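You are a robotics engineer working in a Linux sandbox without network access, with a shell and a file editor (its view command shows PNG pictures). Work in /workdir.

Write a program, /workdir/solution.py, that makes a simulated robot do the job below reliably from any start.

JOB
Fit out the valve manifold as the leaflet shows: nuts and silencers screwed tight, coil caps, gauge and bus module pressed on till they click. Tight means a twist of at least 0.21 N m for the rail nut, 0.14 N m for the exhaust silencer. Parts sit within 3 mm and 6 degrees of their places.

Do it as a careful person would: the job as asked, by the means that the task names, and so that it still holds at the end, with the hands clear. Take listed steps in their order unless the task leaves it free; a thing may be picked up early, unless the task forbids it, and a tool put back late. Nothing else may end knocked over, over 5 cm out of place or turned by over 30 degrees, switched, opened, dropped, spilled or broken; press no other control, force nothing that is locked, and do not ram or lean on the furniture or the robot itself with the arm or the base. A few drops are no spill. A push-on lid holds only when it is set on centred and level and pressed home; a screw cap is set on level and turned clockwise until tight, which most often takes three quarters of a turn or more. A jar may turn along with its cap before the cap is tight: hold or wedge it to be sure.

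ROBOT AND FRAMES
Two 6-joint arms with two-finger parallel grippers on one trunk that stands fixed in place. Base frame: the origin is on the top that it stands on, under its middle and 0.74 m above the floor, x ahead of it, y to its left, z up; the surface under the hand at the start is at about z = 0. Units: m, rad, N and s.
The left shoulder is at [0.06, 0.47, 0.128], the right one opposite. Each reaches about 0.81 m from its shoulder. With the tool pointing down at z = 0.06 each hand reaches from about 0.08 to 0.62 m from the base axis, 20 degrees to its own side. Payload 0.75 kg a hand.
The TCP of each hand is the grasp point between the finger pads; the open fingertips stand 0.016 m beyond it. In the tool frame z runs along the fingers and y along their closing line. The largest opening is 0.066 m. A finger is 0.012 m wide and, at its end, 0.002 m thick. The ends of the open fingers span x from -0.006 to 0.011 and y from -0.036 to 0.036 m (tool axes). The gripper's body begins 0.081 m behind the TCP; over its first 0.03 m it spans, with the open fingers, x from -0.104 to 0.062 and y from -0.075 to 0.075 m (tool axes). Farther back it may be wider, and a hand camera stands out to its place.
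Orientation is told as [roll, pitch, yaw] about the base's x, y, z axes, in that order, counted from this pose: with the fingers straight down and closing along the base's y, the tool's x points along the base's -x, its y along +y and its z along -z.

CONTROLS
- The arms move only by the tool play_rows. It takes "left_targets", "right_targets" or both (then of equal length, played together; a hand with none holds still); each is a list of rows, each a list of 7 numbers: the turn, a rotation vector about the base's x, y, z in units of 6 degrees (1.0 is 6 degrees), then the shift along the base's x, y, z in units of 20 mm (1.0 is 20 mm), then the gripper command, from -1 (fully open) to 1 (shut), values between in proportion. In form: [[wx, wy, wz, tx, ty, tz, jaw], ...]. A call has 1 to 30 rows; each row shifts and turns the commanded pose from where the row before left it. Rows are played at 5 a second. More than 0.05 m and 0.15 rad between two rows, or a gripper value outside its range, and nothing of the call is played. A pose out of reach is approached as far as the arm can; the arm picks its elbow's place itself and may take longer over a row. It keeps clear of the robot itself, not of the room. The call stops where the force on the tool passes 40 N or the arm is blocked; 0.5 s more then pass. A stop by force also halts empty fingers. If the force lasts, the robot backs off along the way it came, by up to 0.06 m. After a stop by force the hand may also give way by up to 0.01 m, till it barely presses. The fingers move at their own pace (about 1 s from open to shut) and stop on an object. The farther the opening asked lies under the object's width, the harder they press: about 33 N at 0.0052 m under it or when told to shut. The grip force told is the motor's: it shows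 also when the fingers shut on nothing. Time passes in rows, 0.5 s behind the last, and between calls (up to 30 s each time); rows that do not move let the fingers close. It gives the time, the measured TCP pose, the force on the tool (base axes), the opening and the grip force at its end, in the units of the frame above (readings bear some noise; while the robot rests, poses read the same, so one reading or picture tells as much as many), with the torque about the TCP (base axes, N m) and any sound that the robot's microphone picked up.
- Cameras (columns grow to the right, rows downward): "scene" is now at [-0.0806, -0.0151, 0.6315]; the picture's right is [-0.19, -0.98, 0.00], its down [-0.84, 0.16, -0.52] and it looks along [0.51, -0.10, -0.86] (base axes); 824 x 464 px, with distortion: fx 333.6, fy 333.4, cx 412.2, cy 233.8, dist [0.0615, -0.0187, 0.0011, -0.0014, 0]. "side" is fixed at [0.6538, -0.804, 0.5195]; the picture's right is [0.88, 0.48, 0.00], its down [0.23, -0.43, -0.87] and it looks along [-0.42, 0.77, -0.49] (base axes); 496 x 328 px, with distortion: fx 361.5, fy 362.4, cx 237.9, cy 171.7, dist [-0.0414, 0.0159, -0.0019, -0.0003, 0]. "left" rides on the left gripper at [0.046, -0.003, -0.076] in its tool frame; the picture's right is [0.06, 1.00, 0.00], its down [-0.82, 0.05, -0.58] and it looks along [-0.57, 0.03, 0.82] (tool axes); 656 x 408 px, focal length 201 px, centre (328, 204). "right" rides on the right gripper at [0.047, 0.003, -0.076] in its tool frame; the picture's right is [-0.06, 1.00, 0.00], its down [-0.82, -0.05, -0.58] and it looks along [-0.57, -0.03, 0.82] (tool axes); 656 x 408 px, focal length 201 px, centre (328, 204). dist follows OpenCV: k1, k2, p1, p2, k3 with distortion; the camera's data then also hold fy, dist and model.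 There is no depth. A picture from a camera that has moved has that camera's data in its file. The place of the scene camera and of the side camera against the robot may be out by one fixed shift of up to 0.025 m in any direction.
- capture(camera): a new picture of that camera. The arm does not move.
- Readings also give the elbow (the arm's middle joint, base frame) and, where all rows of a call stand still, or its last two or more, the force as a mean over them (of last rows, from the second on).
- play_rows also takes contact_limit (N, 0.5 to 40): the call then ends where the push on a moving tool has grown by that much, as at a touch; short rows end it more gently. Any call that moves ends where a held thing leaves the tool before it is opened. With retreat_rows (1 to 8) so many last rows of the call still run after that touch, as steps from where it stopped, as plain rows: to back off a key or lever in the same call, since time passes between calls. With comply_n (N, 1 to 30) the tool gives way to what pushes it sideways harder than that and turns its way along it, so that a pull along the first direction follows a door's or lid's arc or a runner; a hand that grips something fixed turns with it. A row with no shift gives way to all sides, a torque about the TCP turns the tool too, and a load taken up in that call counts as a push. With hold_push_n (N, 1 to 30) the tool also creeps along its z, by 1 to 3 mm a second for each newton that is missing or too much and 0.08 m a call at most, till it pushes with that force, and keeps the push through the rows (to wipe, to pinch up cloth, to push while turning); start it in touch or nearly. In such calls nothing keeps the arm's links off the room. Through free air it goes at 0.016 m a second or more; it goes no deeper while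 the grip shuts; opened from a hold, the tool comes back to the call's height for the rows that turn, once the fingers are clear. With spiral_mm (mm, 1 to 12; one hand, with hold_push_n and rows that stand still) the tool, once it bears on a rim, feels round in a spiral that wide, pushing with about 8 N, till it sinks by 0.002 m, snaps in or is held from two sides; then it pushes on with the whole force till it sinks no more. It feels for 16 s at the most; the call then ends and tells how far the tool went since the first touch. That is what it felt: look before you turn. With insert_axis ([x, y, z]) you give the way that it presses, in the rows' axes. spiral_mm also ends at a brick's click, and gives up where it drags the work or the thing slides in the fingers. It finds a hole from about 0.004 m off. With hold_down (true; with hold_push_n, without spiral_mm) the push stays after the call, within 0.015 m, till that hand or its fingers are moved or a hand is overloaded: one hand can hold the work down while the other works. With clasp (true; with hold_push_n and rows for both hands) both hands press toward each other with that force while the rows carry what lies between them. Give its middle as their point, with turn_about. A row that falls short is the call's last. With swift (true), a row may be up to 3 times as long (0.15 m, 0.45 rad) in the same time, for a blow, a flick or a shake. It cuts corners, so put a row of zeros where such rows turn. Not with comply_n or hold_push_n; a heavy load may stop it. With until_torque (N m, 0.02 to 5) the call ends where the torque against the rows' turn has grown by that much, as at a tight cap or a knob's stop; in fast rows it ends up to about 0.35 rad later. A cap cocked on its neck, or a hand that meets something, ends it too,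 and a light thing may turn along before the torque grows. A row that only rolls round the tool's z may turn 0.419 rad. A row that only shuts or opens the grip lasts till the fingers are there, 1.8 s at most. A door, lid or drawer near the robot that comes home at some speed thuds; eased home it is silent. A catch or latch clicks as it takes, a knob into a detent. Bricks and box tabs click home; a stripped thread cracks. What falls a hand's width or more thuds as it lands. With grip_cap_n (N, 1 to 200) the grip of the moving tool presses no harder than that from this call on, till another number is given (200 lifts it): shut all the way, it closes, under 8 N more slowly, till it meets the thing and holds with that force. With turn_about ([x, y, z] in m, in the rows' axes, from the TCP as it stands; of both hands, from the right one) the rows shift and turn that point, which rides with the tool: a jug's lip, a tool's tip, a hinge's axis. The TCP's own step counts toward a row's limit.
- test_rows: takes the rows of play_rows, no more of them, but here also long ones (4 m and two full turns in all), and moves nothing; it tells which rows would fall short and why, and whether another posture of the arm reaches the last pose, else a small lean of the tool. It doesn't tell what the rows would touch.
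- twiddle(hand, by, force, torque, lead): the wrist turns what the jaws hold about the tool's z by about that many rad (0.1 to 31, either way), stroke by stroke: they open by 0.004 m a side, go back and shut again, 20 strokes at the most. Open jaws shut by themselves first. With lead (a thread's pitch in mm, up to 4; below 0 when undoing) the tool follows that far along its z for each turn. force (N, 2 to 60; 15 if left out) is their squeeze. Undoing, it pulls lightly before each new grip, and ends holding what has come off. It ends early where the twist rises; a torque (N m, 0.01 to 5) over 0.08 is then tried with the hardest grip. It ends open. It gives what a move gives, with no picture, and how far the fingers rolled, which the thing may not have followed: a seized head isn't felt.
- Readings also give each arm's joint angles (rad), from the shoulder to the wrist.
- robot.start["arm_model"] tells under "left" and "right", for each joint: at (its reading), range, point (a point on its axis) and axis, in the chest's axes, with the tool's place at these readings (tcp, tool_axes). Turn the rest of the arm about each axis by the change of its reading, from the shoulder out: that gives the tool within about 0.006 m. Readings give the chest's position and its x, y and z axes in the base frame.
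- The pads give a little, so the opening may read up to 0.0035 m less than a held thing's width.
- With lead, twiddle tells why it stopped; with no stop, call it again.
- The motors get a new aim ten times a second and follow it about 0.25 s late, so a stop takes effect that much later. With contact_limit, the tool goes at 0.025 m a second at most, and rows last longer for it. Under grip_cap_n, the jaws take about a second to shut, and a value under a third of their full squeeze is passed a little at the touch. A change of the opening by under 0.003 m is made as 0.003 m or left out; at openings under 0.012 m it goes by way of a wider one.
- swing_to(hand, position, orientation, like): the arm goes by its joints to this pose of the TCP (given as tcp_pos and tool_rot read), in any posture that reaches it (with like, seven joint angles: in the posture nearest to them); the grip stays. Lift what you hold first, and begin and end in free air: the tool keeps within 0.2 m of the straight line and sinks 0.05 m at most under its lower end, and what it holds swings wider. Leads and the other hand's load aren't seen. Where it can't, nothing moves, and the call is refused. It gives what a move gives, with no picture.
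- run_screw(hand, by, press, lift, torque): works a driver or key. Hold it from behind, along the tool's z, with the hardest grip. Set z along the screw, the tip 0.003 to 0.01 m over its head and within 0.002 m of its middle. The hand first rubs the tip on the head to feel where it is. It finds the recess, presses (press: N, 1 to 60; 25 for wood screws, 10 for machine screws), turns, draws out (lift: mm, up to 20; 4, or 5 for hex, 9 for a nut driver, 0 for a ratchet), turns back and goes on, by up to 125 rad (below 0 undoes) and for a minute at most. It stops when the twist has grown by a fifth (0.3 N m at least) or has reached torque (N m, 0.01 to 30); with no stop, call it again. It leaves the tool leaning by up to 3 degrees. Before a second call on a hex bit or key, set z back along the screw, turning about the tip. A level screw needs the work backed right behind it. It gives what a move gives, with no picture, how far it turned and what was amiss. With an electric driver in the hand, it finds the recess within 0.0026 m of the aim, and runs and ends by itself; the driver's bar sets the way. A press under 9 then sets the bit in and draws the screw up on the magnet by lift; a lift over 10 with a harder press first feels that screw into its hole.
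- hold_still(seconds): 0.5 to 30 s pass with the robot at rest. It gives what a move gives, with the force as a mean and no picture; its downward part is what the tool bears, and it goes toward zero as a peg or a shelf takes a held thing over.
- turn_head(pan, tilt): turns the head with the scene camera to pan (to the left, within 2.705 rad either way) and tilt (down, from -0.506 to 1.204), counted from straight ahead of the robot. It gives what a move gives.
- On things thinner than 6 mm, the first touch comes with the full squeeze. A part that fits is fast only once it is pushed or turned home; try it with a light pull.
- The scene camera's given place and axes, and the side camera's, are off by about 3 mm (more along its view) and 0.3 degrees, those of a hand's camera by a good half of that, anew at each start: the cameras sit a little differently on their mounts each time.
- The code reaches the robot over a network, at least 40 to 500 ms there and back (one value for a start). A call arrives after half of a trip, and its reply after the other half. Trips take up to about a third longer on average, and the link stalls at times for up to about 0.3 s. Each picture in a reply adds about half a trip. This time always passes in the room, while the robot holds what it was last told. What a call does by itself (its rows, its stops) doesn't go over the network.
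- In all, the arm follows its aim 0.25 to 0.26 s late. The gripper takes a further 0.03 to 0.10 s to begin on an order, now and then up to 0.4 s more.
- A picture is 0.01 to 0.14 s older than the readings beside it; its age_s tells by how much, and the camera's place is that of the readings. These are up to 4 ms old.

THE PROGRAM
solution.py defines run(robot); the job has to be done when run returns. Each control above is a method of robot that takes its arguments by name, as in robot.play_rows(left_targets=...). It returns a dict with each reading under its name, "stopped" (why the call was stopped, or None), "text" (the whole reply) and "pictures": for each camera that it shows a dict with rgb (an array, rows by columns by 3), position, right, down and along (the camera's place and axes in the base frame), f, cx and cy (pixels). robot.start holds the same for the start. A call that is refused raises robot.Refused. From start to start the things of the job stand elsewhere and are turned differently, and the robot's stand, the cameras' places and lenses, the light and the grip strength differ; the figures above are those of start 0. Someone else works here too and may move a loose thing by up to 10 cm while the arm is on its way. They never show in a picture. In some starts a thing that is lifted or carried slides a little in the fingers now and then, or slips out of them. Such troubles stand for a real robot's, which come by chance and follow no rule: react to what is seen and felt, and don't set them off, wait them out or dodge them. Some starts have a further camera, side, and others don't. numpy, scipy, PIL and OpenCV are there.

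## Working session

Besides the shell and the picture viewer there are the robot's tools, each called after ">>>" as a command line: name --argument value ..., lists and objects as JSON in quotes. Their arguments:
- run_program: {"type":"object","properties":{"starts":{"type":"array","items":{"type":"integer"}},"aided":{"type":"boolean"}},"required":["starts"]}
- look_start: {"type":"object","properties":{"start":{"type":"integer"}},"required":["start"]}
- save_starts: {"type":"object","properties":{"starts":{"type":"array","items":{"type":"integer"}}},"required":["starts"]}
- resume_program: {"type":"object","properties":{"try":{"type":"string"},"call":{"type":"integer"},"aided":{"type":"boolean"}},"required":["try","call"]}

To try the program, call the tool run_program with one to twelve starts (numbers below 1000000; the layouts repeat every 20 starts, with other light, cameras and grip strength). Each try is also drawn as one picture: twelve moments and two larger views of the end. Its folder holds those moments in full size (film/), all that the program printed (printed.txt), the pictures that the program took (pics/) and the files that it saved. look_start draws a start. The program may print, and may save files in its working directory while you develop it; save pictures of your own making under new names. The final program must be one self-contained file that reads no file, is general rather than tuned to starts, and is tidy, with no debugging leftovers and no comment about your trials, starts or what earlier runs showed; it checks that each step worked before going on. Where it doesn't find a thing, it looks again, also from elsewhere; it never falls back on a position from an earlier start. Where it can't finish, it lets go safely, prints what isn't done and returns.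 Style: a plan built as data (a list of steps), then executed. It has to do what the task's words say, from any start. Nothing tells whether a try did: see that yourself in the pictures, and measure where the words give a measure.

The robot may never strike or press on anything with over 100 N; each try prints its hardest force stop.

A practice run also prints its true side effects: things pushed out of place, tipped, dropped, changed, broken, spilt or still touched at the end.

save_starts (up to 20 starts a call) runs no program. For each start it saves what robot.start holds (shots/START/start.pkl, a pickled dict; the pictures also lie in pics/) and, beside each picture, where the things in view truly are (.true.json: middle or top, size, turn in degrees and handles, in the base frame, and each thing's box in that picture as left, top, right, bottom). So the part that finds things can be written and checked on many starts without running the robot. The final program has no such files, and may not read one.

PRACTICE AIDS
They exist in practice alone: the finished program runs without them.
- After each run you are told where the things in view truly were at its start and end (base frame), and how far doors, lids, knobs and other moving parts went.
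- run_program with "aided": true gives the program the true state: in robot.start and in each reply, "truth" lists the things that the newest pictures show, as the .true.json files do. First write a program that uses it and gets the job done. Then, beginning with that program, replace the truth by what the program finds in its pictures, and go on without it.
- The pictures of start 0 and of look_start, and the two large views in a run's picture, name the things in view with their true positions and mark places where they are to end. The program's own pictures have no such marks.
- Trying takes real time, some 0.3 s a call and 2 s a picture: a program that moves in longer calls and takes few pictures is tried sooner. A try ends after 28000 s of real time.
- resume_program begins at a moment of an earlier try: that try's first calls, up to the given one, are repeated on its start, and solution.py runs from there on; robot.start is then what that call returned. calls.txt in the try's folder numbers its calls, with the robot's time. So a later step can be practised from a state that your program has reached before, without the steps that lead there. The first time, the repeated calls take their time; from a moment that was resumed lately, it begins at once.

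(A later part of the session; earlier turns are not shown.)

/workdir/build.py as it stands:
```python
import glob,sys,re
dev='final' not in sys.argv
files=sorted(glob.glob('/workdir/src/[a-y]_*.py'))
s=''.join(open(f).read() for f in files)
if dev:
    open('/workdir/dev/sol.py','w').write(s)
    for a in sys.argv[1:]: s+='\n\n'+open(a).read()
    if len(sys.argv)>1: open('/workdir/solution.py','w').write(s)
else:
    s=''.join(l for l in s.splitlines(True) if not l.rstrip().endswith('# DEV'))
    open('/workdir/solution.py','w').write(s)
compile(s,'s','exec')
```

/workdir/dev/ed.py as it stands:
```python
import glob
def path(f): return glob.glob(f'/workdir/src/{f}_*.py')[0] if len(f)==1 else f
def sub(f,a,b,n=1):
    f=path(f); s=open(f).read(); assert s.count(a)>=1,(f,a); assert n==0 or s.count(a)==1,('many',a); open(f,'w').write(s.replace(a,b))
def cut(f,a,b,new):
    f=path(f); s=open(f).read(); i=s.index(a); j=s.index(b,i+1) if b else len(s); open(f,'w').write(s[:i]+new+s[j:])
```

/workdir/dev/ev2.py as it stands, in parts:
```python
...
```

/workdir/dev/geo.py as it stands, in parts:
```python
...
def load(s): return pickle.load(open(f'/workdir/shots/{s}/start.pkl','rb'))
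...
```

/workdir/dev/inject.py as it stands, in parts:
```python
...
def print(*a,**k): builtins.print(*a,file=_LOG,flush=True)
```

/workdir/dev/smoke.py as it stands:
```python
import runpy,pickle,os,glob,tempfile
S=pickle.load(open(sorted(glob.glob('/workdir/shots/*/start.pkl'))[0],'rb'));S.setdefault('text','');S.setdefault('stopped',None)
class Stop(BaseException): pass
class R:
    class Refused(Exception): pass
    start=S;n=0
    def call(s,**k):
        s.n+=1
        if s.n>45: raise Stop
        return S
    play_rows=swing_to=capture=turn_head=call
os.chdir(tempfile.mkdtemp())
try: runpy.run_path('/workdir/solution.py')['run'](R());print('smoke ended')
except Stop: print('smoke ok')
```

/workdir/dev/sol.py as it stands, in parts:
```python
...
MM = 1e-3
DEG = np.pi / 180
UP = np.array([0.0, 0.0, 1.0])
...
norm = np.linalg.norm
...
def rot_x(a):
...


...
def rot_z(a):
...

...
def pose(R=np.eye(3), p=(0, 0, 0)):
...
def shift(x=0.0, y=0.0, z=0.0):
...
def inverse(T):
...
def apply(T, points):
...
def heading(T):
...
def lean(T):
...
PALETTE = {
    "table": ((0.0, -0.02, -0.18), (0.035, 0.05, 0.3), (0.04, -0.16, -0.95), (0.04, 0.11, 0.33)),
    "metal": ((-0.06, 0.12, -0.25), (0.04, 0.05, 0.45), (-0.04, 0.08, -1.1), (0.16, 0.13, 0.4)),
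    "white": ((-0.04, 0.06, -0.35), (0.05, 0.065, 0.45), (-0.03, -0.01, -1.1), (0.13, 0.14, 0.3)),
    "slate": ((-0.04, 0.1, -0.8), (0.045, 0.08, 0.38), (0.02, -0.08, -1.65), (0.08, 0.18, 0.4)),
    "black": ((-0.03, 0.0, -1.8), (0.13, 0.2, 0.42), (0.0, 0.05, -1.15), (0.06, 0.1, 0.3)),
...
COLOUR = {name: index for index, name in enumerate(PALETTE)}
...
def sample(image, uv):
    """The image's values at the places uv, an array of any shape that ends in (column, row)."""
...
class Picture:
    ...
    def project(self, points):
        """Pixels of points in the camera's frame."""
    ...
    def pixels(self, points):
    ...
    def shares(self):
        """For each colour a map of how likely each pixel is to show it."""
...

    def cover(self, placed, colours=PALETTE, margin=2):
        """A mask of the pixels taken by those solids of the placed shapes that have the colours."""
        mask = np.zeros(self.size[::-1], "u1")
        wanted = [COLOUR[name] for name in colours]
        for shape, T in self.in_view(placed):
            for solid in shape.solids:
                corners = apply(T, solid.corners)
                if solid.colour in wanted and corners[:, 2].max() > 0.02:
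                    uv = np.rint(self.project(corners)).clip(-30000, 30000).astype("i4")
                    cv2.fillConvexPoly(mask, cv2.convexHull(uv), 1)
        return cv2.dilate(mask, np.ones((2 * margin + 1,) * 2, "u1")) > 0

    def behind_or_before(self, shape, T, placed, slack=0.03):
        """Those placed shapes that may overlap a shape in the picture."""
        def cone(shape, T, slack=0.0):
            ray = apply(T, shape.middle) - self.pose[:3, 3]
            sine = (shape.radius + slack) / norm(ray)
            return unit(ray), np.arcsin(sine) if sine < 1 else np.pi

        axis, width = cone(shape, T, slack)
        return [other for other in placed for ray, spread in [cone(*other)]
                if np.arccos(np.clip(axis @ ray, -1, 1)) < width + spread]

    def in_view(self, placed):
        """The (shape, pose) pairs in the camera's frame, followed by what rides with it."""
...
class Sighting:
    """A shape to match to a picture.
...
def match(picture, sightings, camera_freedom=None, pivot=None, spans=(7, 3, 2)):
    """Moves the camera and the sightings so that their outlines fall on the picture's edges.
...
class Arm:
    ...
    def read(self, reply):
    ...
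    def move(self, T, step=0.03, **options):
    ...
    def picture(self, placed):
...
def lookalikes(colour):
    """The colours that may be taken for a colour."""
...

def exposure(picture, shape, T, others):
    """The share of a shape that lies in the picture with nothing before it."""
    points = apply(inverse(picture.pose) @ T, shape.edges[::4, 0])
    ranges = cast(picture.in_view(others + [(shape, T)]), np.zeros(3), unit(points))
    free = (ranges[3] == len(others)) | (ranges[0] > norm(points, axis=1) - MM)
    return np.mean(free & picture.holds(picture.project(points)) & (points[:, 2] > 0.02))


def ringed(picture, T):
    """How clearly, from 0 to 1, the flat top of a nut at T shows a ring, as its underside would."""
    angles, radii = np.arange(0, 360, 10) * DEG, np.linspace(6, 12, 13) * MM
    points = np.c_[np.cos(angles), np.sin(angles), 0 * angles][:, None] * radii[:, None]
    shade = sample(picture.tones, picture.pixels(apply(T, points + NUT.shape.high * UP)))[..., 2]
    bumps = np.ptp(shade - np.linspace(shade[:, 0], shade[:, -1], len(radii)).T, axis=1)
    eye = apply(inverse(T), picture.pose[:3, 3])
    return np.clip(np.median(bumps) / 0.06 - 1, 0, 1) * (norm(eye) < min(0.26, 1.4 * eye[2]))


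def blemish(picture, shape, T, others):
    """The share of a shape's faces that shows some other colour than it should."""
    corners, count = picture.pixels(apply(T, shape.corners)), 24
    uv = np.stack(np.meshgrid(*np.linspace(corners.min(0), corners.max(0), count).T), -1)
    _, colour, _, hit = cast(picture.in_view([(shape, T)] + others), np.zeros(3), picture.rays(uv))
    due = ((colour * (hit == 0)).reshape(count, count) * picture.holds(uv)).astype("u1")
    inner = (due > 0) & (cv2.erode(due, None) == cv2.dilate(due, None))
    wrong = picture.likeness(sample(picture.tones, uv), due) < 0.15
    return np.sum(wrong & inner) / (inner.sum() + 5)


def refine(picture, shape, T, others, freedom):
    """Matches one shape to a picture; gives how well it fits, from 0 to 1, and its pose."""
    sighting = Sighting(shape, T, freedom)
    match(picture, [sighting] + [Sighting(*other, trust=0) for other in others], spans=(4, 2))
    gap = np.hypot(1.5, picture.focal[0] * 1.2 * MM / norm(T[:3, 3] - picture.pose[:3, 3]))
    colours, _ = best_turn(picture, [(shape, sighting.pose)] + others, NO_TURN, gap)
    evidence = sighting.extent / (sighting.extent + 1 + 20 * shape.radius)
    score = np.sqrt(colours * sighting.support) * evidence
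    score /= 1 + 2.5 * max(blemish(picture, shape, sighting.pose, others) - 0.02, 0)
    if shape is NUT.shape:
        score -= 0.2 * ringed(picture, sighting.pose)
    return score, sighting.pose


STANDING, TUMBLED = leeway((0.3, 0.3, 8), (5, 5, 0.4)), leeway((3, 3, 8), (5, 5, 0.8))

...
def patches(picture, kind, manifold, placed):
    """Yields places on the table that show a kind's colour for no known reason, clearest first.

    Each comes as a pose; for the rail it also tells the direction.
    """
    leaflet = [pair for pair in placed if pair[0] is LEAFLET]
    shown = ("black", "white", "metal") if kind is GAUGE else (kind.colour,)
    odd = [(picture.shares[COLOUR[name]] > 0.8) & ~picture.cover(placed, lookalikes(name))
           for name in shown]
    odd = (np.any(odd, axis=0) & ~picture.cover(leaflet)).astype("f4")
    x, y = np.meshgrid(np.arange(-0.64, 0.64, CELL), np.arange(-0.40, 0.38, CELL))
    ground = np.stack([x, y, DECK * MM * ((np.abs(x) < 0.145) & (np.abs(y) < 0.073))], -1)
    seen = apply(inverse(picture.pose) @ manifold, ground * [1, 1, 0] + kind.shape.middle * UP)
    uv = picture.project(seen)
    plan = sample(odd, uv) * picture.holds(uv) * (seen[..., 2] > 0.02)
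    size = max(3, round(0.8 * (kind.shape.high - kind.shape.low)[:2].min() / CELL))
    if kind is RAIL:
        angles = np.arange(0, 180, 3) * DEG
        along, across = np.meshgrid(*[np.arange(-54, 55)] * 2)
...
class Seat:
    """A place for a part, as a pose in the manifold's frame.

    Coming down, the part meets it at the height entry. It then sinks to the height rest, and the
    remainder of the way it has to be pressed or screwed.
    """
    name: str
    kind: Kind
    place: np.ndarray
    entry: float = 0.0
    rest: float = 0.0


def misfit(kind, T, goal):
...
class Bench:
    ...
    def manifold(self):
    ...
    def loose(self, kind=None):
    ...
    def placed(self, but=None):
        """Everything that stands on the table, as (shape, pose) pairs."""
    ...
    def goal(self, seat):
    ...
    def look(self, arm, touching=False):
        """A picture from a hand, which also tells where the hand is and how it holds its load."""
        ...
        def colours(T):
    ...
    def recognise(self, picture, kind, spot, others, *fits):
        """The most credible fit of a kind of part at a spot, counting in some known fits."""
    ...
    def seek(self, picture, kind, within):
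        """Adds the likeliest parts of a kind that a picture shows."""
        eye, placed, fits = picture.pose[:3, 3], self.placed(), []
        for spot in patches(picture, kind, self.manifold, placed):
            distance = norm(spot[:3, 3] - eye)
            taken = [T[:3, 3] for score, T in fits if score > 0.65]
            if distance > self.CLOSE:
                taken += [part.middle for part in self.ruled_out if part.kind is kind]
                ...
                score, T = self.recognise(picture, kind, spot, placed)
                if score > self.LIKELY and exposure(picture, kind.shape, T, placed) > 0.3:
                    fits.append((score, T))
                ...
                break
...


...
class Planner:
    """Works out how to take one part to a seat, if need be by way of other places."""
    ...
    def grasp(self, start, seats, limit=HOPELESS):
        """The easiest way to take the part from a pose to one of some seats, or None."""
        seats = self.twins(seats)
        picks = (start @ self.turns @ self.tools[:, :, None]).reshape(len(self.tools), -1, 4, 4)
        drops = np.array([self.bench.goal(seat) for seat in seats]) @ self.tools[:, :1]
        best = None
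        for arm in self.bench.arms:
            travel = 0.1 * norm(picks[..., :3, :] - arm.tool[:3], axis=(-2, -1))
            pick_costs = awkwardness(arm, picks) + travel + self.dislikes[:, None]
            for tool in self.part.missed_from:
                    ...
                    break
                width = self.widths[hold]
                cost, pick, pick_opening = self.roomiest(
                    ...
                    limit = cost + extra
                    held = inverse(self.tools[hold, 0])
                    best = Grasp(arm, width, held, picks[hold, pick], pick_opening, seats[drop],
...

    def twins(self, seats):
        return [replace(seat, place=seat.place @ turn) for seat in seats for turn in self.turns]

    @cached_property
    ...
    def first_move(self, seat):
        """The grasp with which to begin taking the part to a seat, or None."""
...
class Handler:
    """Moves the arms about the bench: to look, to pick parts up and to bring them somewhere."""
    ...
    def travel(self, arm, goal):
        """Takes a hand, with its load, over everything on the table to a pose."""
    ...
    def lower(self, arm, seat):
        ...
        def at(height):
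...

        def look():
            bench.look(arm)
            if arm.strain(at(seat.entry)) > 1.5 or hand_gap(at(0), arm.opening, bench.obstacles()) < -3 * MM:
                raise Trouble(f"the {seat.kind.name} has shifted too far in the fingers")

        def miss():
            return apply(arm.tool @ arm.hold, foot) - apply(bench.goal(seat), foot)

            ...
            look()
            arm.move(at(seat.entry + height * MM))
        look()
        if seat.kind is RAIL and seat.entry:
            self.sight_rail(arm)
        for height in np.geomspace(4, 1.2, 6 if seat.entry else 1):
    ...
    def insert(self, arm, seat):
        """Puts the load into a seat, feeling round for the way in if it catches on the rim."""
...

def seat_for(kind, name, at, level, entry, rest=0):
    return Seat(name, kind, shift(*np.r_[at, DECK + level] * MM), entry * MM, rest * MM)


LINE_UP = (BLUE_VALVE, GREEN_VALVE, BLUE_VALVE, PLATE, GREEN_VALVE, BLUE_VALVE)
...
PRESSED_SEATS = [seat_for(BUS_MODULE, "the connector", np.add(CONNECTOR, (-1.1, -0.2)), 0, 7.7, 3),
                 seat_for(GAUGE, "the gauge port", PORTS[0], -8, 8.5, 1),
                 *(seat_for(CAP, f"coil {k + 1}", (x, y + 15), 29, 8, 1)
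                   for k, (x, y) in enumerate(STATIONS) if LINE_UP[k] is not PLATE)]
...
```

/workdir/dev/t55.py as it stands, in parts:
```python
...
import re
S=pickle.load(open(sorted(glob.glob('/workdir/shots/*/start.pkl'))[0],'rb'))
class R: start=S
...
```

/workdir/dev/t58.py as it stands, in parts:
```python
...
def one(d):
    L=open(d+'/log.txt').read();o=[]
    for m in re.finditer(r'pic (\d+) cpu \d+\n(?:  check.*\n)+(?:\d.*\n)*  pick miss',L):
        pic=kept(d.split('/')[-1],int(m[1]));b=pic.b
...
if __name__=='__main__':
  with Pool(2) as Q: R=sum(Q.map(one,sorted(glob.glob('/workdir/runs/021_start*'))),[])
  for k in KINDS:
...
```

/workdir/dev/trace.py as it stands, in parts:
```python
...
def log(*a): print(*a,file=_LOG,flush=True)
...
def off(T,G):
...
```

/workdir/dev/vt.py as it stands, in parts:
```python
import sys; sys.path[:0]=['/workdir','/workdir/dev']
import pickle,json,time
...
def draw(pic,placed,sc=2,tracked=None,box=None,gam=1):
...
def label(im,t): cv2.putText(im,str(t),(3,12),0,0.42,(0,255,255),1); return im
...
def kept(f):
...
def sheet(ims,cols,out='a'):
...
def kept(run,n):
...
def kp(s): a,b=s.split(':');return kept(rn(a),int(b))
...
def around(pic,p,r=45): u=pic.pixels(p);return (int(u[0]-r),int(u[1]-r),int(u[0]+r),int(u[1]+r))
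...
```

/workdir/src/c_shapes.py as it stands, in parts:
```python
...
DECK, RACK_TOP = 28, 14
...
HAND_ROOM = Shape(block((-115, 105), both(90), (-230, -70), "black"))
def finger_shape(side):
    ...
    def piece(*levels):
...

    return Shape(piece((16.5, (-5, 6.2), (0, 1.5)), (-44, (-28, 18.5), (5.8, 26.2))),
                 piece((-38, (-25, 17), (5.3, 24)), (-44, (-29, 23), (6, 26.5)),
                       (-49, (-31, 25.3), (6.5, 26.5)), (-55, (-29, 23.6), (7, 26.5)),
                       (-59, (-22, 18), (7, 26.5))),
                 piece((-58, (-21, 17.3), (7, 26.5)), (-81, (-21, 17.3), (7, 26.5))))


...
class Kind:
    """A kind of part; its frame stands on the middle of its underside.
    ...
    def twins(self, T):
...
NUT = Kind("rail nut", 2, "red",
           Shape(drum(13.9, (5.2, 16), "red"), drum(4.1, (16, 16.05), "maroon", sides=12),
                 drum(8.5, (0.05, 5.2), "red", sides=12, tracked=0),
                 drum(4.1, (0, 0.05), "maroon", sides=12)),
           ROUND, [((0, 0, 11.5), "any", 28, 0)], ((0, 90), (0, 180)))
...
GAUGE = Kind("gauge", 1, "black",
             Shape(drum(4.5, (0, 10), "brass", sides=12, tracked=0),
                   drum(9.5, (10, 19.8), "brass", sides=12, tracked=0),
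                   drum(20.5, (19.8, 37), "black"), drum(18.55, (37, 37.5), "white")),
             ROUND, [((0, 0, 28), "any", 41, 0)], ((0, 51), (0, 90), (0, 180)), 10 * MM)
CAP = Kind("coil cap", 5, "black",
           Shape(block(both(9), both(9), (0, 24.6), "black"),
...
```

```bash
cd /workdir/dev && cat > /tmp/t.py <<'EOF'
import sys;sys.path.insert(0,'/workdir/dev')
from vt import *
ims=[];sol.log=lambda *a:0
for n in (275,283,286,294):
    pic=kp('114:%d'%n);b=pic.b;b.parts=[p for p in b.parts if p.kind is not GAUGE];pl=b.placed()
    for spot in list(patches(pic,GAUGE,b.manifold,pl))[:3]:
        s,T=b.recognise(pic,GAUGE,spot,pl)
        if s<.55 and n!=275: continue
        g=Sighting(GAUGE.shape,T);match(pic,[g]+[Sighting(*o,trust=0) for o in pl],spans=(2,))
        print(n,spot[:2,3],'%.2f exp %.2f ext %.0f sup %.2f bl %.2f'%(s,exposure(pic,GAUGE.shape,T,pl),g.extent,g.support,blemish(pic,GAUGE.shape,T,pl)))
        q=apply(T,GAUGE.shape.middle);rr=int(201*.06/norm(q-pic.pose[:3,3]));ims.append(label(draw(pic,[(GAUGE.shape,T)]+pl,90/rr,tracked=[0],box=around(pic,q,rr),gam=.7),n))
sheet(ims,6)
EOF
OMP_NUM_THREADS=1 python /tmp/t.py
```

```text
275 [ 0.35 -0.18] 0.35 exp 1.00 ext 125 sup 0.32 bl 0.03
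275 [ 0.35 -0.28] 0.42 exp 0.73 ext 115 sup 0.35 bl 0.01
275 [ 0.35 -0.26] 0.42 exp 0.44 ext 52 sup 0.27 bl 0.00
283 [0.43 0.44] 0.77 exp 0.32 ext 25 sup 0.77 bl 0.00
283 [0.44 0.42] 0.77 exp 0.32 ext 25 sup 0.77 bl 0.00
286 [ 0.43 -0.41] 0.79 exp 0.64 ext 49 sup 0.92 bl 0.00
286 [ 0.43 -0.17] 0.64 exp 0.72 ext 115 sup 0.70 bl 0.05
294 [ 0.63 -0.63] 0.60 exp 0.22 ext 14 sup 0.71 bl 0.00
294 [ 0.68 -0.63] 0.56 exp 1.00 ext 101 sup 0.67 bl 0.01
```

View /workdir/v/a.png

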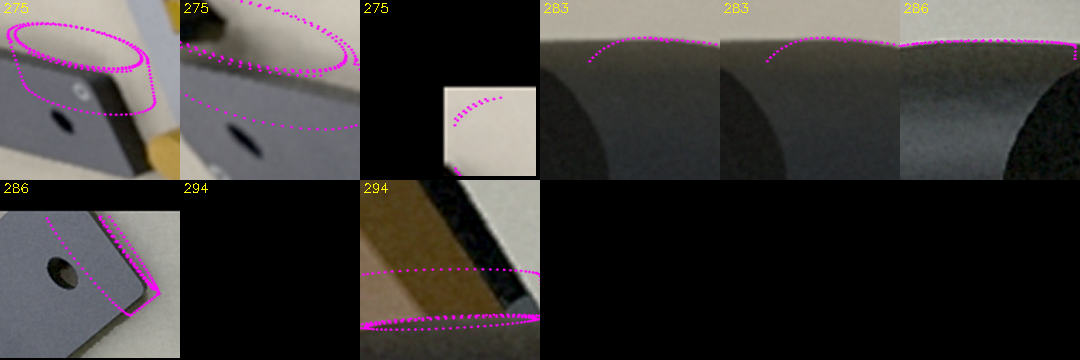

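```bash
cd /workdir && cat > /tmp/e1.py <<'EOF'
import sys; sys.path.insert(0,'/workdir/dev')
from ed import *
sub('c','''                 piece((-38, (-25, 17), (5.3, 24)), (-44, (-29, 23), (6, 26.5)),
                       (-49, (-31, 25.3), (6.5, 26.5)), (-55, (-29, 23.6), (7, 26.5)),
                       (-59, (-22, 18), (7, 26.5))),
''','''                 piece((-38, (-25, 18.5), (5.3, 26)), (-43, (-29, 24.2), (6, 27.5)),
                       (-49, (-31, 26.3), (6.5, 27.5)), (-55, (-29, 24.6), (7, 27.5)),
                       (-59, (-22, 19), (7, 27.5))),
''')
EOF
python /tmp/e1.py && python build.py; cd dev; cat > /tmp/t.py <<'EOF'
import sys;sys.path.insert(0,'/workdir/dev')
from vt import *
ims=[];sol.log=lambda *a:0
for n in (275,283,286,294):
    pic=kp('114:%d'%n);b=pic.b;b.parts=[p for p in b.parts if p.kind is not GAUGE];pl=b.placed()
    for spot in list(patches(pic,GAUGE,b.manifold,pl)):
        if norm(spot[:3,3]-pic.pose[:3,3])>.345: continue
        s,T=b.recognise(pic,GAUGE,spot,pl)
        if s<.55 and n!=275: continue
        print(n,spot[:2,3],pic.pixels(spot[:3,3]+UP*.019).round(),'%.2f exp %.2f'%(s,exposure(pic,GAUGE.shape,T,pl)))
pic=kp('114:275');pl=pic.b.placed();im=draw(pic,[],1,gam=.7)
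for c,col in (('black',(0,0,255)),('white',(0,255,0)),('metal',(255,0,0))): im[(pic.shares[COLOUR[c]]>.8)&~pic.cover(pl,lookalikes(c))&~pic.cover(pl[2:3])]=col
cv2.imwrite('/workdir/v/a.png',im[:300])
EOF
OMP_NUM_THREADS=1 python /tmp/t.py
```

```text
275 [ 0.35 -0.18] [122.  52.] 0.35 exp 1.00
275 [ 0.35 -0.2 ] [100.  44.] 0.46 exp 0.96
275 [ 0.45 -0.02] [279. 180.] 0.38 exp 0.36
286 [ 0.42 -0.4 ] [ 41. 195.] 0.86 exp 0.41
286 [ 0.43 -0.17] [250.  31.] 0.64 exp 0.72
286 [ 0.42 -0.43] [ 22. 206.] 0.83 exp 0.15
294 [ 0.45 -0.29] [382.  47.] 0.81 exp 0.62
294 [ 0.46 -0.35] [311.  32.] 0.63 exp 0.05
294 [ 0.45 -0.33] [340.  33.] 0.64 exp 0.59
```

View /workdir/v/a.png

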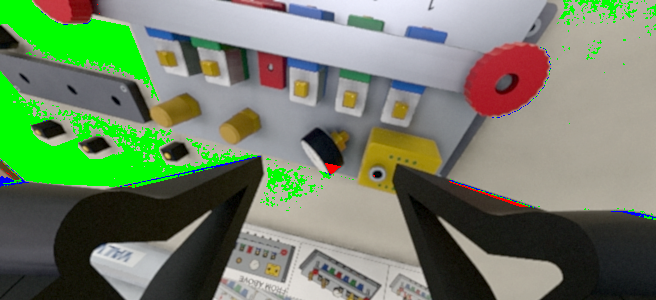

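```bash
cd /workdir && cat > /tmp/e1.py <<'EOF'
import sys; sys.path.insert(0,'/workdir/dev')
from ed import *
cut('d','    def cover(','    def behind_or_before','''    def cover(self, placed, colours=PALETTE, margin=2):
        """A mask of the pixels in which the placed shapes, seen from above, show the colours."""
        mask = np.zeros(self.size[::-1], "u1")
        wanted = [COLOUR[name] for name in colours]
        solids = [(apply(T, solid.corners), solid.colour in wanted)
                  for shape, T in self.in_view(placed) for solid in shape.solids]
        for corners, shown in sorted(solids, key=lambda solid: max(solid[0] @ self.pose[2, :3])):
            if corners[:, 2].max() > 0.02:
                uv = np.rint(self.project(corners)).clip(-30000, 30000).astype("i4")
                cv2.fillConvexPoly(mask, cv2.convexHull(uv), int(shown))
        return cv2.dilate(mask, np.ones((2 * margin + 1,) * 2, "u1")) > 0

''')
sub('f','''    odd = (np.any(odd, axis=0) & ~picture.cover(leaflet)).astype("f4")
''','''    bare = (picture.shares[COLOUR["table"]] > 0.99) & (kind is GAUGE)
    odd = (np.any(odd, axis=0) & ~bare & ~picture.cover(leaflet)).astype("f4")
''')
sub('f','''def exposure(picture, shape, T, others):
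    """The share of a shape that lies in the picture with nothing before it."""
    points = apply(inverse(picture.pose) @ T, shape.edges[::4, 0])
''','''def exposure(picture, shape, T, others, size=1.0):
    """The share of a shape, shrunk to a size, that lies in the picture with nothing before it."""
    points = shape.middle + size * (shape.edges[::4, 0] - shape.middle)
    points = apply(inverse(picture.pose) @ T, points)
''')
sub('g','exposure(picture, kind.shape, T, placed) > 0.3','exposure(picture, kind.shape, T, placed, 0.6) > 0.35')
EOF
python /tmp/e1.py && python build.py; cd dev; OMP_NUM_THREADS=1 python t48.py gauge 114:275 114:276 114:277 114:283 114:286 114:294 114:295 | cut -c1-150; cat ev2.py | tail -12; OMP_NUM_THREADS=1 python ev2.py | tail -15 | cut -c1-200
```

```text
  found gauge 0.93 [370.24  51.84  30.62] lean 50
114:275 1.9s [] [array([379.81,  41.23,  42.76])]
114:276 0.1s [] []
114:277 0.0s [] []
114:283 0.0s [] []
114:286 0.0s [] []
114:294 0.0s [] []
114:295 0.0s [] []
sol.log=lambda *a:0
def one(run):
    pic=kept(run,11);b=pic.b;b.parts=[];b.leaflet=inverse(b.manifold)@find_leaflet(pic,b.manifold);b.survey(pic);tr=pic.d['truth'];out=[]
    for t in tr:
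        if not any(p.kind.name==t['name'] and norm((p.middle-t['centre'])[:2])<.018 for p in b.parts): out.append('-'+t['name'])
    for p in b.parts:
        if p.kind not in(GAUGE,BUS_MODULE) and not any(p.kind.name==t['name'] and norm((p.middle-t['centre'])[:2])<.018 for t in tr): out.append('+'+p.kind.name+str((p.middle[:2]*1e3).round()))
    out+=['-'+k.name for k in(GAUGE,BUS_MODULE) if b.missing(k)]
    return run,out,[((p.middle[:2]*1e3).round(),round(lean(p.pose)/DEG)) for p in b.loose(GAUGE)]
if __name__=='__main__':
  with Pool(2) as P:
    for r in P.map(one,[r.split('/')[-1] for a in sys.argv[1:] or ['019','020'] for r in sorted(glob.glob(f'/workdir/runs/{a}_*'))]): print(*r)
019_start65 [] [(array([ 243., -343.]), 0)]
020_start20 [] [(array([ 545., -325.]), 0)]
020_start21 [] [(array([ 485., -304.]), 0)]
020_start22 [] [(array([ 205., -323.]), 0)]
020_start23 [] [(array([ 453., -132.]), 0)]
020_start24 ['-clamp rail', '+clamp rail[438. -48.]'] [(array([ 344., -263.]), 94)]
020_start26 [] [(array([153., -65.]), 0)]
020_start28 [] [(array([ 547., -427.]), 0)]
020_start51 [] [(array([ 349., -276.]), 53)]
```

```bash
cd /workdir/dev; OMP_NUM_THREADS=1 python ev2.py 021 024 | cut -c1-120; grep -E "found (gauge|clamp)" ../runs/020_start24/log.txt | head -4; for d in ../runs/02[14]_*; do echo -n "$(grep -E 'check gauge 0.[89].* d=0.1' $d/log.txt | tail -1 | sed -E 's/.*d=0... \[ *([-0-9]+)\S* +([-0-9]+).*lean/\1 \2/') | "; done
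```

```text
021_start27 [] [(array([ 347., -466.]), 0)]
021_start29 [] [(array([ 143., -330.]), 0)]
021_start30 [] [(array([ 290., -472.]), 0)]
021_start33 [] [(array([ 286., -478.]), 0)]
021_start34 [] [(array([ 279., -325.]), 0)]
021_start36 [] [(array([ 326., -362.]), 0)]
021_start37 [] [(array([ 135., -356.]), 0)]
021_start39 [] [(array([ 357., -394.]), 0)]
021_start55 [] [(array([  60., -248.]), 0)]
021_start81 [] [(array([ 485., -304.]), 0)]
021_start92 [] [(array([ 247., -199.]), 0)]
021_start98 [] [(array([ 461., -342.]), 0)]
024_start101 [] [(array([ 485., -304.]), 0)]
024_start103 [] [(array([ 454., -133.]), 0)]
024_start107 [] [(array([ 344., -465.]), 0)]
024_start108 [] [(array([ 546., -428.]), 0)]
024_start113 [] [(array([ 286., -479.]), 0)]
024_start114 [] [(array([ 277., -325.]), 0)]
  found gauge 0.89 [ 361.3 -260.1   20.6] lean 90
  found clamp rail 0.78 [442.  -74.7   0.1] lean 0
345 -463 1 | 141 -325 1 | 289 -472 0 | 286 -477 0 | 277 -322 1 | 326 -360 1 | 476 -420 91 | 356 -393 1 | 61 -247 1 | 483 -303 1 | 244 -199 1 | 459 -341 1 |  | 454 -132 1 | 346 -464 0 |  |  | 277 -323 1 | 
```

```bash
cd /workdir/dev; cat > t59.py <<'EOF'
from vt import *
# rectify the leaflet from the nearest hand pictures
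C=[]
for f in glob.glob('/workdir/runs/02[14]_*/k/*.pkl')[::2]:
    d=pickle.load(open(f,'rb'))
    if 'tool' not in d: continue
    L=d['manifold']@d['leaflet']@pose(rot_x(60*DEG));p=apply(inverse(d['pose'])@L,np.array([.127,.048,0]))
    u=p[:2]/p[2]*201+[328,204]
    if p[2]>0 and 60<u[0]<600 and 30<u[1]<140:
        J=[(lambda q:q[:2]/q[2]*201)(apply(inverse(d['pose'])@L,np.array([.127,.048,0])+e))+[328,204]-u for e in np.eye(3)[:2]*MM];C.append((np.linalg.svd(np.array(J))[1][1],f))
C.sort(reverse=True);ims=[]
for s,f in C[:4]:
    pic=kept(f);L=pic.b.manifold@pic.b.leaflet@pose(rot_x(60*DEG));x,y=np.meshgrid(np.arange(50,205,.3),np.arange(88,8,-.3))
    ims.append(label(sample(pic.rgb,pic.pixels(apply(L,np.stack([x,y,0*x],-1)*MM)))[...,::-1].astype('u1').copy(),'%s %.1f'%(pic.name,s)))
sheet(ims,2);a=cv2.imread('/workdir/v/a.png');ims=[]
import re
for d in sorted(glob.glob('/workdir/runs/021_start*'))[:6]:
    L=open(d+'/log.txt').read();L=L[L.rfind('press on gauge'):];n=int(re.findall(r'pic (\d+)',L[:L.find('hover')])[-1 if len(ims)%2 else 0]);pic=kept(d.split('/')[-1],n)
    T=pic.d['tool']@pic.d['hold'] if pic.d['load'] else pic.b.loose(GAUGE)[0].pose;x,y=np.meshgrid(np.linspace(-22,22,172),np.linspace(22,-22,172))
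    ims.append(sample(pic.rgb,pic.pixels(apply(T,np.stack([x,y,0*x+37.5],-1)*MM)))[...,::-1].astype('u1'))
b=np.hstack(ims);cv2.imwrite('/workdir/v/a.png',np.vstack([a[:,:1032],b]))
EOF
OMP_NUM_THREADS=1 python t59.py
```

```text
(no output)
```

View /workdir/v/a.png

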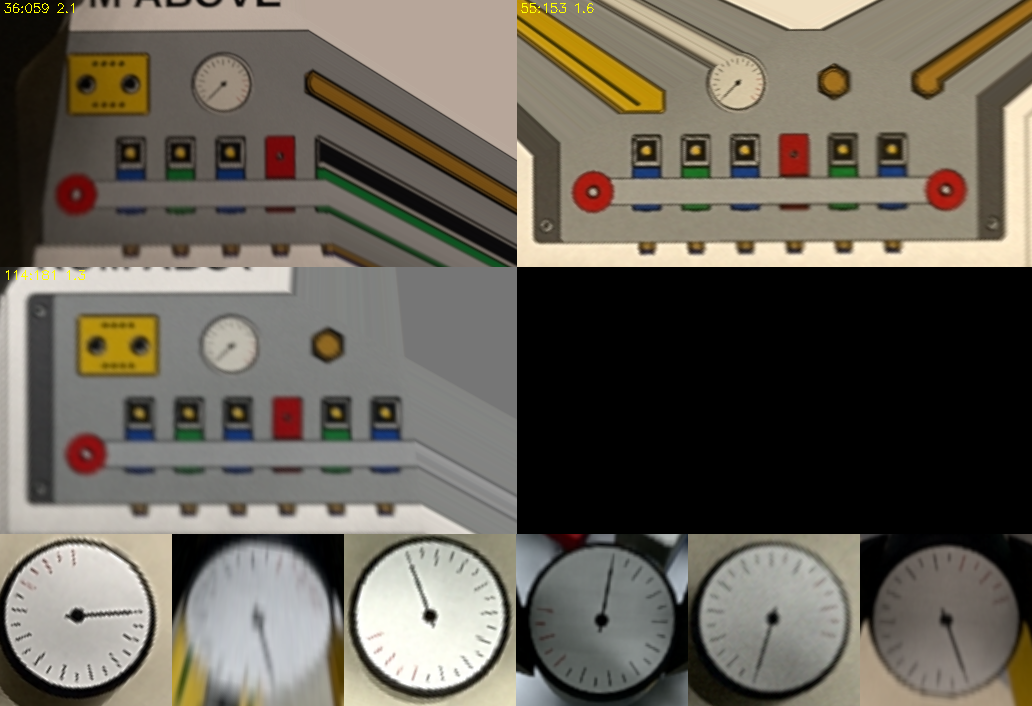

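```bash
cd /workdir && cat > /tmp/e1.py <<'EOF'
import sys; sys.path.insert(0,'/workdir/dev')
from ed import *
cut('f','def ringed','def blemish','''def shades_on_top(picture, shape, T, places):
    """The brightness at some places, given as complex numbers in mm, on the flat top of a shape."""
    points = np.stack([places.real * MM, places.imag * MM, np.full(places.shape, shape.high[2])], -1)
    return sample(picture.tones, picture.pixels(apply(T, points)))[..., 2]


def ringed(picture, T):
    """How clearly, from 0 to 1, the flat top of a nut at T shows a ring, as its underside would."""
    spokes = np.outer(np.exp(1j * np.arange(0, 360, 10) * DEG), np.linspace(6, 12, 13))
    shade = shades_on_top(picture, NUT.shape, T, spokes)
    bumps = np.ptp(shade - np.linspace(shade[:, 0], shade[:, -1], shade.shape[1]).T, axis=1)
    eye = apply(inverse(T), picture.pose[:3, 3])
    return np.clip(np.median(bumps) / 0.06 - 1, 0, 1) * (norm(eye) < min(0.26, 1.4 * eye[2]))


def by_needle(picture, T):
    """The pose of a gauge at T with the turn that its needle shows, if that can be seen."""
    angles = np.arange(360) * DEG
    lines = np.linspace(0, 14, 15) + 1j * np.linspace(-1.5, 1.5, 13)[:, None]
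    left, middle, right = (
        shades_on_top(picture, GAUGE.shape, T, np.multiply.outer(np.exp(1j * angles), lines + aside))
        for aside in (-2.5j, 0, 2.5j))
    ridge = np.minimum(left, right) - middle
    clearness = (np.sign(ridge) * np.sqrt(np.abs(ridge))).mean(2).max(1)
    eye = apply(inverse(T), picture.pose[:3, 3]) - GAUGE.shape.high * UP
    if clearness.max() < 0.2 or norm(eye) > min(0.3, 6 * eye[2]):
        return T
    return T @ pose(rot_z(angles[clearness.argmax()] - NEEDLE))


''')
sub('f','''    return score, sighting.pose


STANDING''','''    return score, by_needle(picture, sighting.pose) if shape is GAUGE.shape else sighting.pose


STANDING''')
sub('c','''CAP = Kind(''','''NEEDLE = 225 * DEG
CAP = Kind(''')
sub('g','''    remainder of the way it has to be pressed or screwed.
''','''    remainder of the way it has to be pressed or screwed. A round part with a dial has to be
    turned so that the dial reads from the front.
''')
sub('g','''    rest: float = 0.0
''','''    rest: float = 0.0
    dial: bool = False
''')
sub('h','''        seats = self.twins(seats)
        picks = (start @ self.turns @ self.tools[:, :, None]).reshape(len(self.tools), -1, 4, 4)
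        drops = np.array([self.bench.goal(seat) for seat in seats]) @ self.tools[:, :1]
''','''        tools, turns, seats = self.tools, self.turns, self.twins(seats)
        if all(seat.dial for seat in seats):
            tools, turns = np.concatenate(turns[:len(turns) // 2, None, None] @ tools), turns[:1]
        widths, dislikes = np.resize(self.widths, len(tools)), np.resize(self.dislikes, len(tools))
        picks = (start @ turns @ tools[:, :, None]).reshape(len(tools), -1, 4, 4)
        drops = np.array([self.bench.goal(seat) for seat in seats]) @ tools[:, :1]
''')
sub('h','travel + self.dislikes[:, None]','travel + dislikes[:, None]')
sub('h','width = self.widths[hold]','width = widths[hold]')
sub('h','held = inverse(self.tools[hold, 0])','held = inverse(tools[hold, 0])')
sub('h','''        return [replace(seat, place=seat.place @ turn) for seat in seats for turn in self.turns]''',
'''        return [replace(seat, place=seat.place @ turn)
                for seat in seats for turn in (self.turns[:1] if seat.dial else self.turns)]''')
sub('i','''        def look():
            bench.look(arm)
''','''        def look():
            picture = bench.look(arm)
            if seat.dial:
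                log('  needle', off(by_needle(picture, arm.tool @ arm.hold), arm.tool @ arm.hold))  # DEV
                arm.hold = inverse(arm.tool) @ by_needle(picture, arm.tool @ arm.hold)
''')
sub('i','''            look()
            arm.move(at(seat.entry + height * MM))
        look()
''','''            look()
            self.travel(arm, at(seat.entry + height * MM))
        look()
''')
sub('k','''def seat_for(kind, name, at, level, entry, rest=0):
    return Seat(name, kind, shift(*np.r_[at, DECK + level] * MM), entry * MM, rest * MM)
''','''def seat_for(kind, name, at, level, entry, rest=0):
    place = shift(*np.r_[at, DECK + level] * MM)
    return Seat(name, kind, place, entry * MM, rest * MM, dial=kind is GAUGE)
''')
EOF
python /tmp/e1.py && python build.py; cd dev; cat > t60.py <<'EOF'
from vt import *
import re
S=pickle.load(open(sorted(glob.glob('/workdir/shots/*/start.pkl'))[0],'rb'))
class R: start=S
for d in sorted(glob.glob('/workdir/runs/02[01]_start*')):
    L=open(d+'/log.txt').read();i=L.rfind('===== press on gauge')
    if i<0: continue
    L=L[i:];N=[int(n) for n in re.findall(r'pic (\d+)',L[:L.find('hover')])][-4:];o=[]
    if len(N)<4: continue
    for n in N:
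        pic=kept(d.split('/')[-1],n);b=pic.b
        if not pic.d.get('load') and not b.loose(GAUGE): continue
        T=pic.d['tool']@pic.d['hold'] if pic.d.get('load') else b.loose(GAUGE)[0].pose;U=by_needle(pic,T)
        o.append('--' if U is T else '%.0f'%(heading(inverse(T)@U)/DEG))
        if not pic.d.get('load'):
            H=Handler(R);b.arms=H.arms
            for a in H.arms: a.elbow_room=.17+b.manifold[1,3]*np.sign(a.shoulder[1])
            p=b.loose(GAUGE)[0];p.pose=U;t=time.time();g=Planner(b,p).first_move(PRESSED_SEATS[1]);t=time.time()-t;g0=Planner(b,p).first_move(replace(PRESSED_SEATS[1],dial=False))
            o.append('[lean %.0f %s %.1f was %s %.1f, %.0fs]'%(lean(U)/DEG,g.seat.name[4:],g.cost,g0.seat.name[4:],g0.cost,t) if g and g0 else str((g,g0)))
    print(d[-11:],*o)
EOF
OMP_NUM_THREADS=1 python t60.py | cut -c1-150
```

```text
020_start20 169 [lean 0 gauge port 0.2 was gauge port 0.0, 0s] 5 5 4
020_start21 145 [lean 0 gauge port 1.7 was gauge port 1.0, 0s] 140 140 140
020_start22 -166 [lean 1 gauge port 0.2 was gauge port 0.1, 0s] 50 50 50
020_start26 -114 [lean 0 gauge port 0.4 was gauge port 0.2, 0s] -103 -103 -103
020_start51 170 [lean 51 gauge port 1.7 was gauge port 1.7, 0s] 65 65 65
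021_start27 139 [lean 0 gauge port 1.2 was gauge port 1.0, 0s] -13 -13 -13
021_start29 -156 [lean 0 gauge port 7.9 was gauge port 7.5, 0s] 59 59 59
021_start30 -116 [lean 0 gauge port 1.0 was gauge port 0.8, 0s] -104 -104 -104
021_start33 -146 [lean 0 gauge port 1.0 was gauge port 0.9, 0s] -145 -145 -145
021_start34 28 [lean 0 gauge port 1.5 was gauge port 1.2, 0s] 66 66 66
021_start36 -126 [lean 0 gauge port 1.2 was gauge port 1.0, 0s] 64 64 64
021_start37 -- [lean 178 table 8.9 was table 8.9, 5s] -- -- --
021_start39 -57 [lean 0 gauge port 0.2 was gauge port 0.2, 0s] -56 -56 -56
021_start55 -150 [lean 0 gauge port 0.4 was gauge port 0.3, 0s] -148 -148 -148
021_start81 144 [lean 0 gauge port 1.7 was gauge port 1.0, 0s] 144 145 145
021_start92 -97 [lean 0 gauge port 0.7 was gauge port 0.6, 0s] -106 -106 -106
021_start98 4 [lean 0 gauge port 1.1 was gauge port 1.0, 0s] 179 179 179
```

```bash
cd /workdir
sed -i "s/^INJ=.*/INJ=dict(p={'clamp rail':2,'bus module':1,'gauge':1,'coil cap':1},default=0)/; s/TRIES=6/TRIES=7/; s/>2700/>3000/" dev/inject.py && python build.py dev/trace.py dev/inject.py && python dev/lint.py && python dev/smoke.py | tail -1
```

```text
unused globals []
unknown attrs ['Refused', '_getframe', 'co_name', 'crc32', 'default_rng', 'environ', 'equations', 'extract_stack', 'f_back', 'f_code', 'f_locals', 'flush', 'getcwd', 'makedirs', 'neighbors', 'print', 'process_time', 'simplices', 'start', 'uniform']
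unused attrs ['table']
long lines [(276, 101), (351, 101), (352, 101), (433, 101), (827, 104), (928, 101), (1178, 101), (1196, 101), (1294, 101), (1317, 106), (1353, 102), (1536, 102), (1563, 105), (1567, 103), (1606, 103), (1817, 101), (1839, 102), (1889, 103), (1906, 101), (1921, 101), (1967, 107), (1969, 101), (2028, 102), (2057, 109), (2248, 103), (2269, 101), (2281, 102), (2390, 103), (2397, 182), (2400, 105), (2402, 282), (2403, 239), (2406, 132), (2407, 228), (2408, 118), (2409, 113), (2419, 117), (2423, 114), (2441, 108), (2442, 160)]
smoke ok
```

>>> run_program --starts '[141,143,144,147]' --aided true

```text
start 141: the program ran to its end; ended at 2129 s after 1284 calls; force stops 0; side effects: none; picture: runs/025_start141/film.png
truly, at the start (base frame, m): blue valve middle [0.167, 0.024, 0.019], turned 86.0 degrees; green valve middle [0.293, 0.204, 0.019], turned -66.0 degrees; blue valve middle [0.17, 0.113, 0.019], turned 71.0 degrees; blanking plate middle [0.38, 0.374, 0.017], turned -33.0 degrees; green valve middle [0.438, 0.242, 0.019], turned -129.0 degrees; blue valve middle [0.257, 0.385, 0.019], turned -11.0 degrees; clamp rail middle [0.439, 0.011, 0.006], turned -90.0 degrees; coil cap middle [0.222, -0.277, 0.013], turned -168.0 degrees; coil cap middle [0.511, -0.106, 0.013], turned 16.0 degrees; coil cap middle [0.392, -0.178, 0.013], turned -168.0 degrees; coil cap middle [0.343, -0.364, 0.013], turned 95.0 degrees; coil cap middle [0.244, -0.217, 0.013], turned -163.0 degrees; rail nut middle [0.496, 0.014, 0.008], turned 37.0 degrees; rail nut middle [0.643, 0.254, 0.008], turned -145.0 degrees; exhaust silencer middle [0.205, -0.099, 0.024], turned -158.0 degrees; exhaust silencer middle [0.223, -0.348, 0.024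], turned -26.0 degrees
truly, at the end (base frame, m): blue valve middle [0.315, 0.017, 0.047], turned -90.0 degrees; green valve middle [0.315, -0.051, 0.047], turned -90.0 degrees; blue valve middle [0.315, 0.085, 0.047], turned -89.0 degrees; blanking plate middle [0.315, -0.017, 0.045], turned -89.0 degrees; green valve middle [0.315, 0.051, 0.047], turned -90.0 degrees; blue valve middle [0.315, -0.085, 0.047], turned -90.0 degrees; clamp rail middle [0.302, 0.001, 0.068], turned -90.0 degrees; coil cap middle [0.222, -0.277, 0.013], turned -168.0 degrees; coil cap middle [0.511, -0.106, 0.013], turned 16.0 degrees; coil cap middle [0.392, -0.178, 0.013], turned -168.0 degrees; coil cap middle [0.343, -0.364, 0.013], turned 95.0 degrees; coil cap middle [0.244, -0.217, 0.013], turned -163.0 degrees; rail nut middle [0.302, -0.122, 0.082], turned 59.0 degrees; rail nut middle [0.302, 0.122, 0.082], turned -77.0 degrees; exhaust silencer middle [0.377, -0.045, 0.043], turned -126.0 degrees; exhaust silencer middle [0.377, -0.11, 0.043], turned -152.0 degrees

start 143: the program ran to its end; ended at 2839 s after 1682 calls; force stops 1, the hardest at 46 N; side effects: none; picture: runs/025_start143/film.png
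truly, at the start (base frame, m): blue valve middle [0.13, -0.028, 0.019], turned -140.0 degrees; green valve middle [0.47, 0.143, 0.019], turned 168.0 degrees; blue valve middle [0.31, 0.238, 0.019], turned 15.0 degrees; blanking plate middle [0.423, 0.36, 0.017], turned -79.0 degrees; green valve middle [0.251, 0.245, 0.019], turned 174.0 degrees; blue valve middle [0.416, 0.234, 0.019], turned 92.0 degrees; clamp rail middle [0.419, 0.053, 0.006], turned -93.0 degrees; coil cap middle [0.454, -0.212, 0.013], turned -100.0 degrees; coil cap middle [0.185, -0.108, 0.013], turned -1.0 degrees; coil cap middle [0.262, -0.29, 0.013], turned 60.0 degrees; coil cap middle [0.039, -0.301, 0.013], turned 127.0 degrees; coil cap middle [0.376, -0.062, 0.013], turned -123.0 degrees; rail nut middle [0.132, 0.113, 0.008], turned -173.0 degrees; rail nut middle [0.052, 0.143, 0.008], turned 33.0 degrees; exhaust silencer middle [0.122, -0.212, 0.024], turned -50.0 degrees; exhaust silencer middle [0.213, -0.328, 0.024], turned 140.0 degrees
truly, at the end (base frame, m): blue valve middle [0.265, 0.085, 0.047], turned -90.0 degrees; green valve middle [0.265, -0.051, 0.047], turned -90.0 degrees; blue valve middle [0.265, 0.017, 0.047], turned -91.0 degrees; blanking plate middle [0.265, -0.017, 0.045], turned -90.0 degrees; green valve middle [0.265, 0.051, 0.047], turned -91.0 degrees; blue valve middle [0.265, -0.085, 0.047], turned -90.0 degrees; clamp rail middle [0.252, 0.0, 0.068], turned -90.0 degrees; coil cap middle [0.28, 0.085, 0.071], turned 0.0 degrees; coil cap middle [0.308, -0.001, 0.037], turned -20.0 degrees; coil cap middle [0.44, -0.439, 0.009], turned -135.0 degrees; coil cap middle [0.28, 0.051, 0.071], turned 179.0 degrees; coil cap middle [0.28, 0.017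, 0.071], turned 89.0 degrees; rail nut middle [0.252, 0.122, 0.082], turned -159.0 degrees; rail nut middle [0.252, -0.122, 0.082], turned -75.0 degrees; exhaust silencer middle [0.327, -0.045, 0.043], turned 10.0 degrees; exhaust silencer middle [0.327, -0.11, 0.043], turned 13.0 degrees

start 144: the program ran to its end; ended at 2490 s after 1346 calls; force stops 0; side effects: none; picture: runs/025_start144/film.png
truly, at the start (base frame, m): blue valve middle [0.18, 0.017, 0.019], turned 4.0 degrees; green valve middle [0.367, 0.278, 0.019], turned 113.0 degrees; blue valve middle [0.475, 0.245, 0.019], turned -163.0 degrees; blanking plate middle [0.504, 0.355, 0.017], turned -88.0 degrees; green valve middle [0.234, 0.217, 0.019], turned -3.0 degrees; blue valve middle [0.498, 0.12, 0.019], turned 114.0 degrees; clamp rail middle [0.443, -0.072, 0.006], turned -82.0 degrees; coil cap middle [0.464, -0.398, 0.013], turned 35.0 degrees; coil cap middle [0.232, -0.329, 0.013], turned -1.0 degrees; coil cap middle [0.247, -0.221, 0.013], turned -176.0 degrees; coil cap middle [0.371, -0.409, 0.013], turned 146.0 degrees; coil cap middle [0.194, -0.069, 0.013], turned 111.0 degrees; rail nut middle [0.124, 0.304, 0.008], turned -125.0 degrees; rail nut middle [0.319, 0.35, 0.008], turned 126.0 degrees; exhaust silencer middle [0.622, -0.284, 0.024], turned 171.0 degrees; exhaust silencer middle [0.362, -0.362, 0.024], turned 98.0 degrees
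truly, at the end (base frame, m): blue valve middle [0.315, 0.017, 0.047], turned -90.0 degrees; green valve middle [0.315, -0.051, 0.047], turned -90.0 degrees; blue valve middle [0.315, 0.085, 0.047], turned -90.0 degrees; blanking plate middle [0.315, -0.017, 0.045], turned -90.0 degrees; green valve middle [0.315, 0.051, 0.047], turned -91.0 degrees; blue valve middle [0.315, -0.085, 0.047], turned -90.0 degrees; clamp rail middle [0.302, -0.001, 0.068], turned 90.0 degrees; coil cap middle [0.464, -0.398, 0.013], turned 35.0 degrees; coil cap middle [0.232, -0.329, 0.013], turned -1.0 degrees; coil cap middle [0.247, -0.221, 0.013], turned -176.0 degrees; coil cap middle [0.371, -0.409, 0.013], turned 146.0 degrees; coil cap middle [0.344, 0.068, 0.062], turned -91.0 degrees; rail nut middle [0.302, -0.122, 0.082], turned -72.0 degrees; rail nut middle [0.302, 0.122, 0.082], turned 43.0 degrees; exhaust silencer middle [0.377, -0.11, 0.043], turned -38.0 degrees; exhaust silencer middle [0.377, -0.045, 0.043], turned 150.0 degrees

start 147: the program ran to its end; ended at 830 s after 441 calls; force stops 1, the hardest at 40 N; side effects: none; picture: runs/025_start147/film.png
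truly, at the start (base frame, m): blue valve middle [0.59, 0.283, 0.019], turned 12.0 degrees; green valve middle [0.252, 0.364, 0.019], turned 145.0 degrees; blue valve middle [0.251, 0.426, 0.019], turned -82.0 degrees; blanking plate middle [0.264, 0.262, 0.017], turned 140.0 degrees; green valve middle [0.446, 0.311, 0.019], turned 139.0 degrees; blue valve middle [0.091, 0.288, 0.019], turned -153.0 degrees; clamp rail middle [0.468, 0.047, 0.006], turned -96.0 degrees; coil cap middle [0.185, -0.209, 0.013], turned 57.0 degrees; coil cap middle [0.359, -0.246, 0.013], turned 138.0 degrees; coil cap middle [0.238, -0.155, 0.013], turned 39.0 degrees; coil cap middle [0.254, -0.258, 0.013], turned -60.0 degrees; coil cap middle [0.349, -0.333, 0.013], turned -13.0 degrees; rail nut middle [0.26, 0.201, 0.008], turned -69.0 degrees; rail nut middle [0.328, 0.428, 0.008], turned 61.0 degrees; exhaust silencer middle [0.447, -0.313, 0.024], turned -77.0 degrees; exhaust silencer middle [0.238, -0.417, 0.024], turned -146.0 degrees
truly, at the end (base frame, m): blue valve middle [0.315, 0.017, 0.047], turned -90.0 degrees; green valve middle [0.315, -0.051, 0.047], turned -90.0 degrees; blue valve middle [0.315, 0.085, 0.047], turned -90.0 degrees; blanking plate middle [0.315, -0.017, 0.045], turned -90.0 degrees; green valve middle [0.315, 0.051, 0.047], turned -90.0 degrees; blue valve middle [0.315, -0.085, 0.047], turned -90.0 degrees; clamp rail middle [0.371, 0.012, 0.04], turned -92.0 degrees; coil cap middle [0.185, -0.209, 0.013], turned 57.0 degrees; coil cap middle [0.359, -0.246, 0.013], turned 138.0 degrees; coil cap middle [0.238, -0.155, 0.013], turned 39.0 degrees; coil cap middle [0.254, -0.258, 0.013], turned -60.0 degrees; coil cap middle [0.349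, -0.333, 0.013], turned -13.0 degrees; rail nut middle [0.26, 0.201, 0.008], turned -69.0 degrees; rail nut middle [0.328, 0.428, 0.008], turned 61.0 degrees; exhaust silencer middle [0.447, -0.313, 0.024], turned -77.0 degrees; exhaust silencer middle [0.238, -0.417, 0.024], turned -146.0 degrees
```

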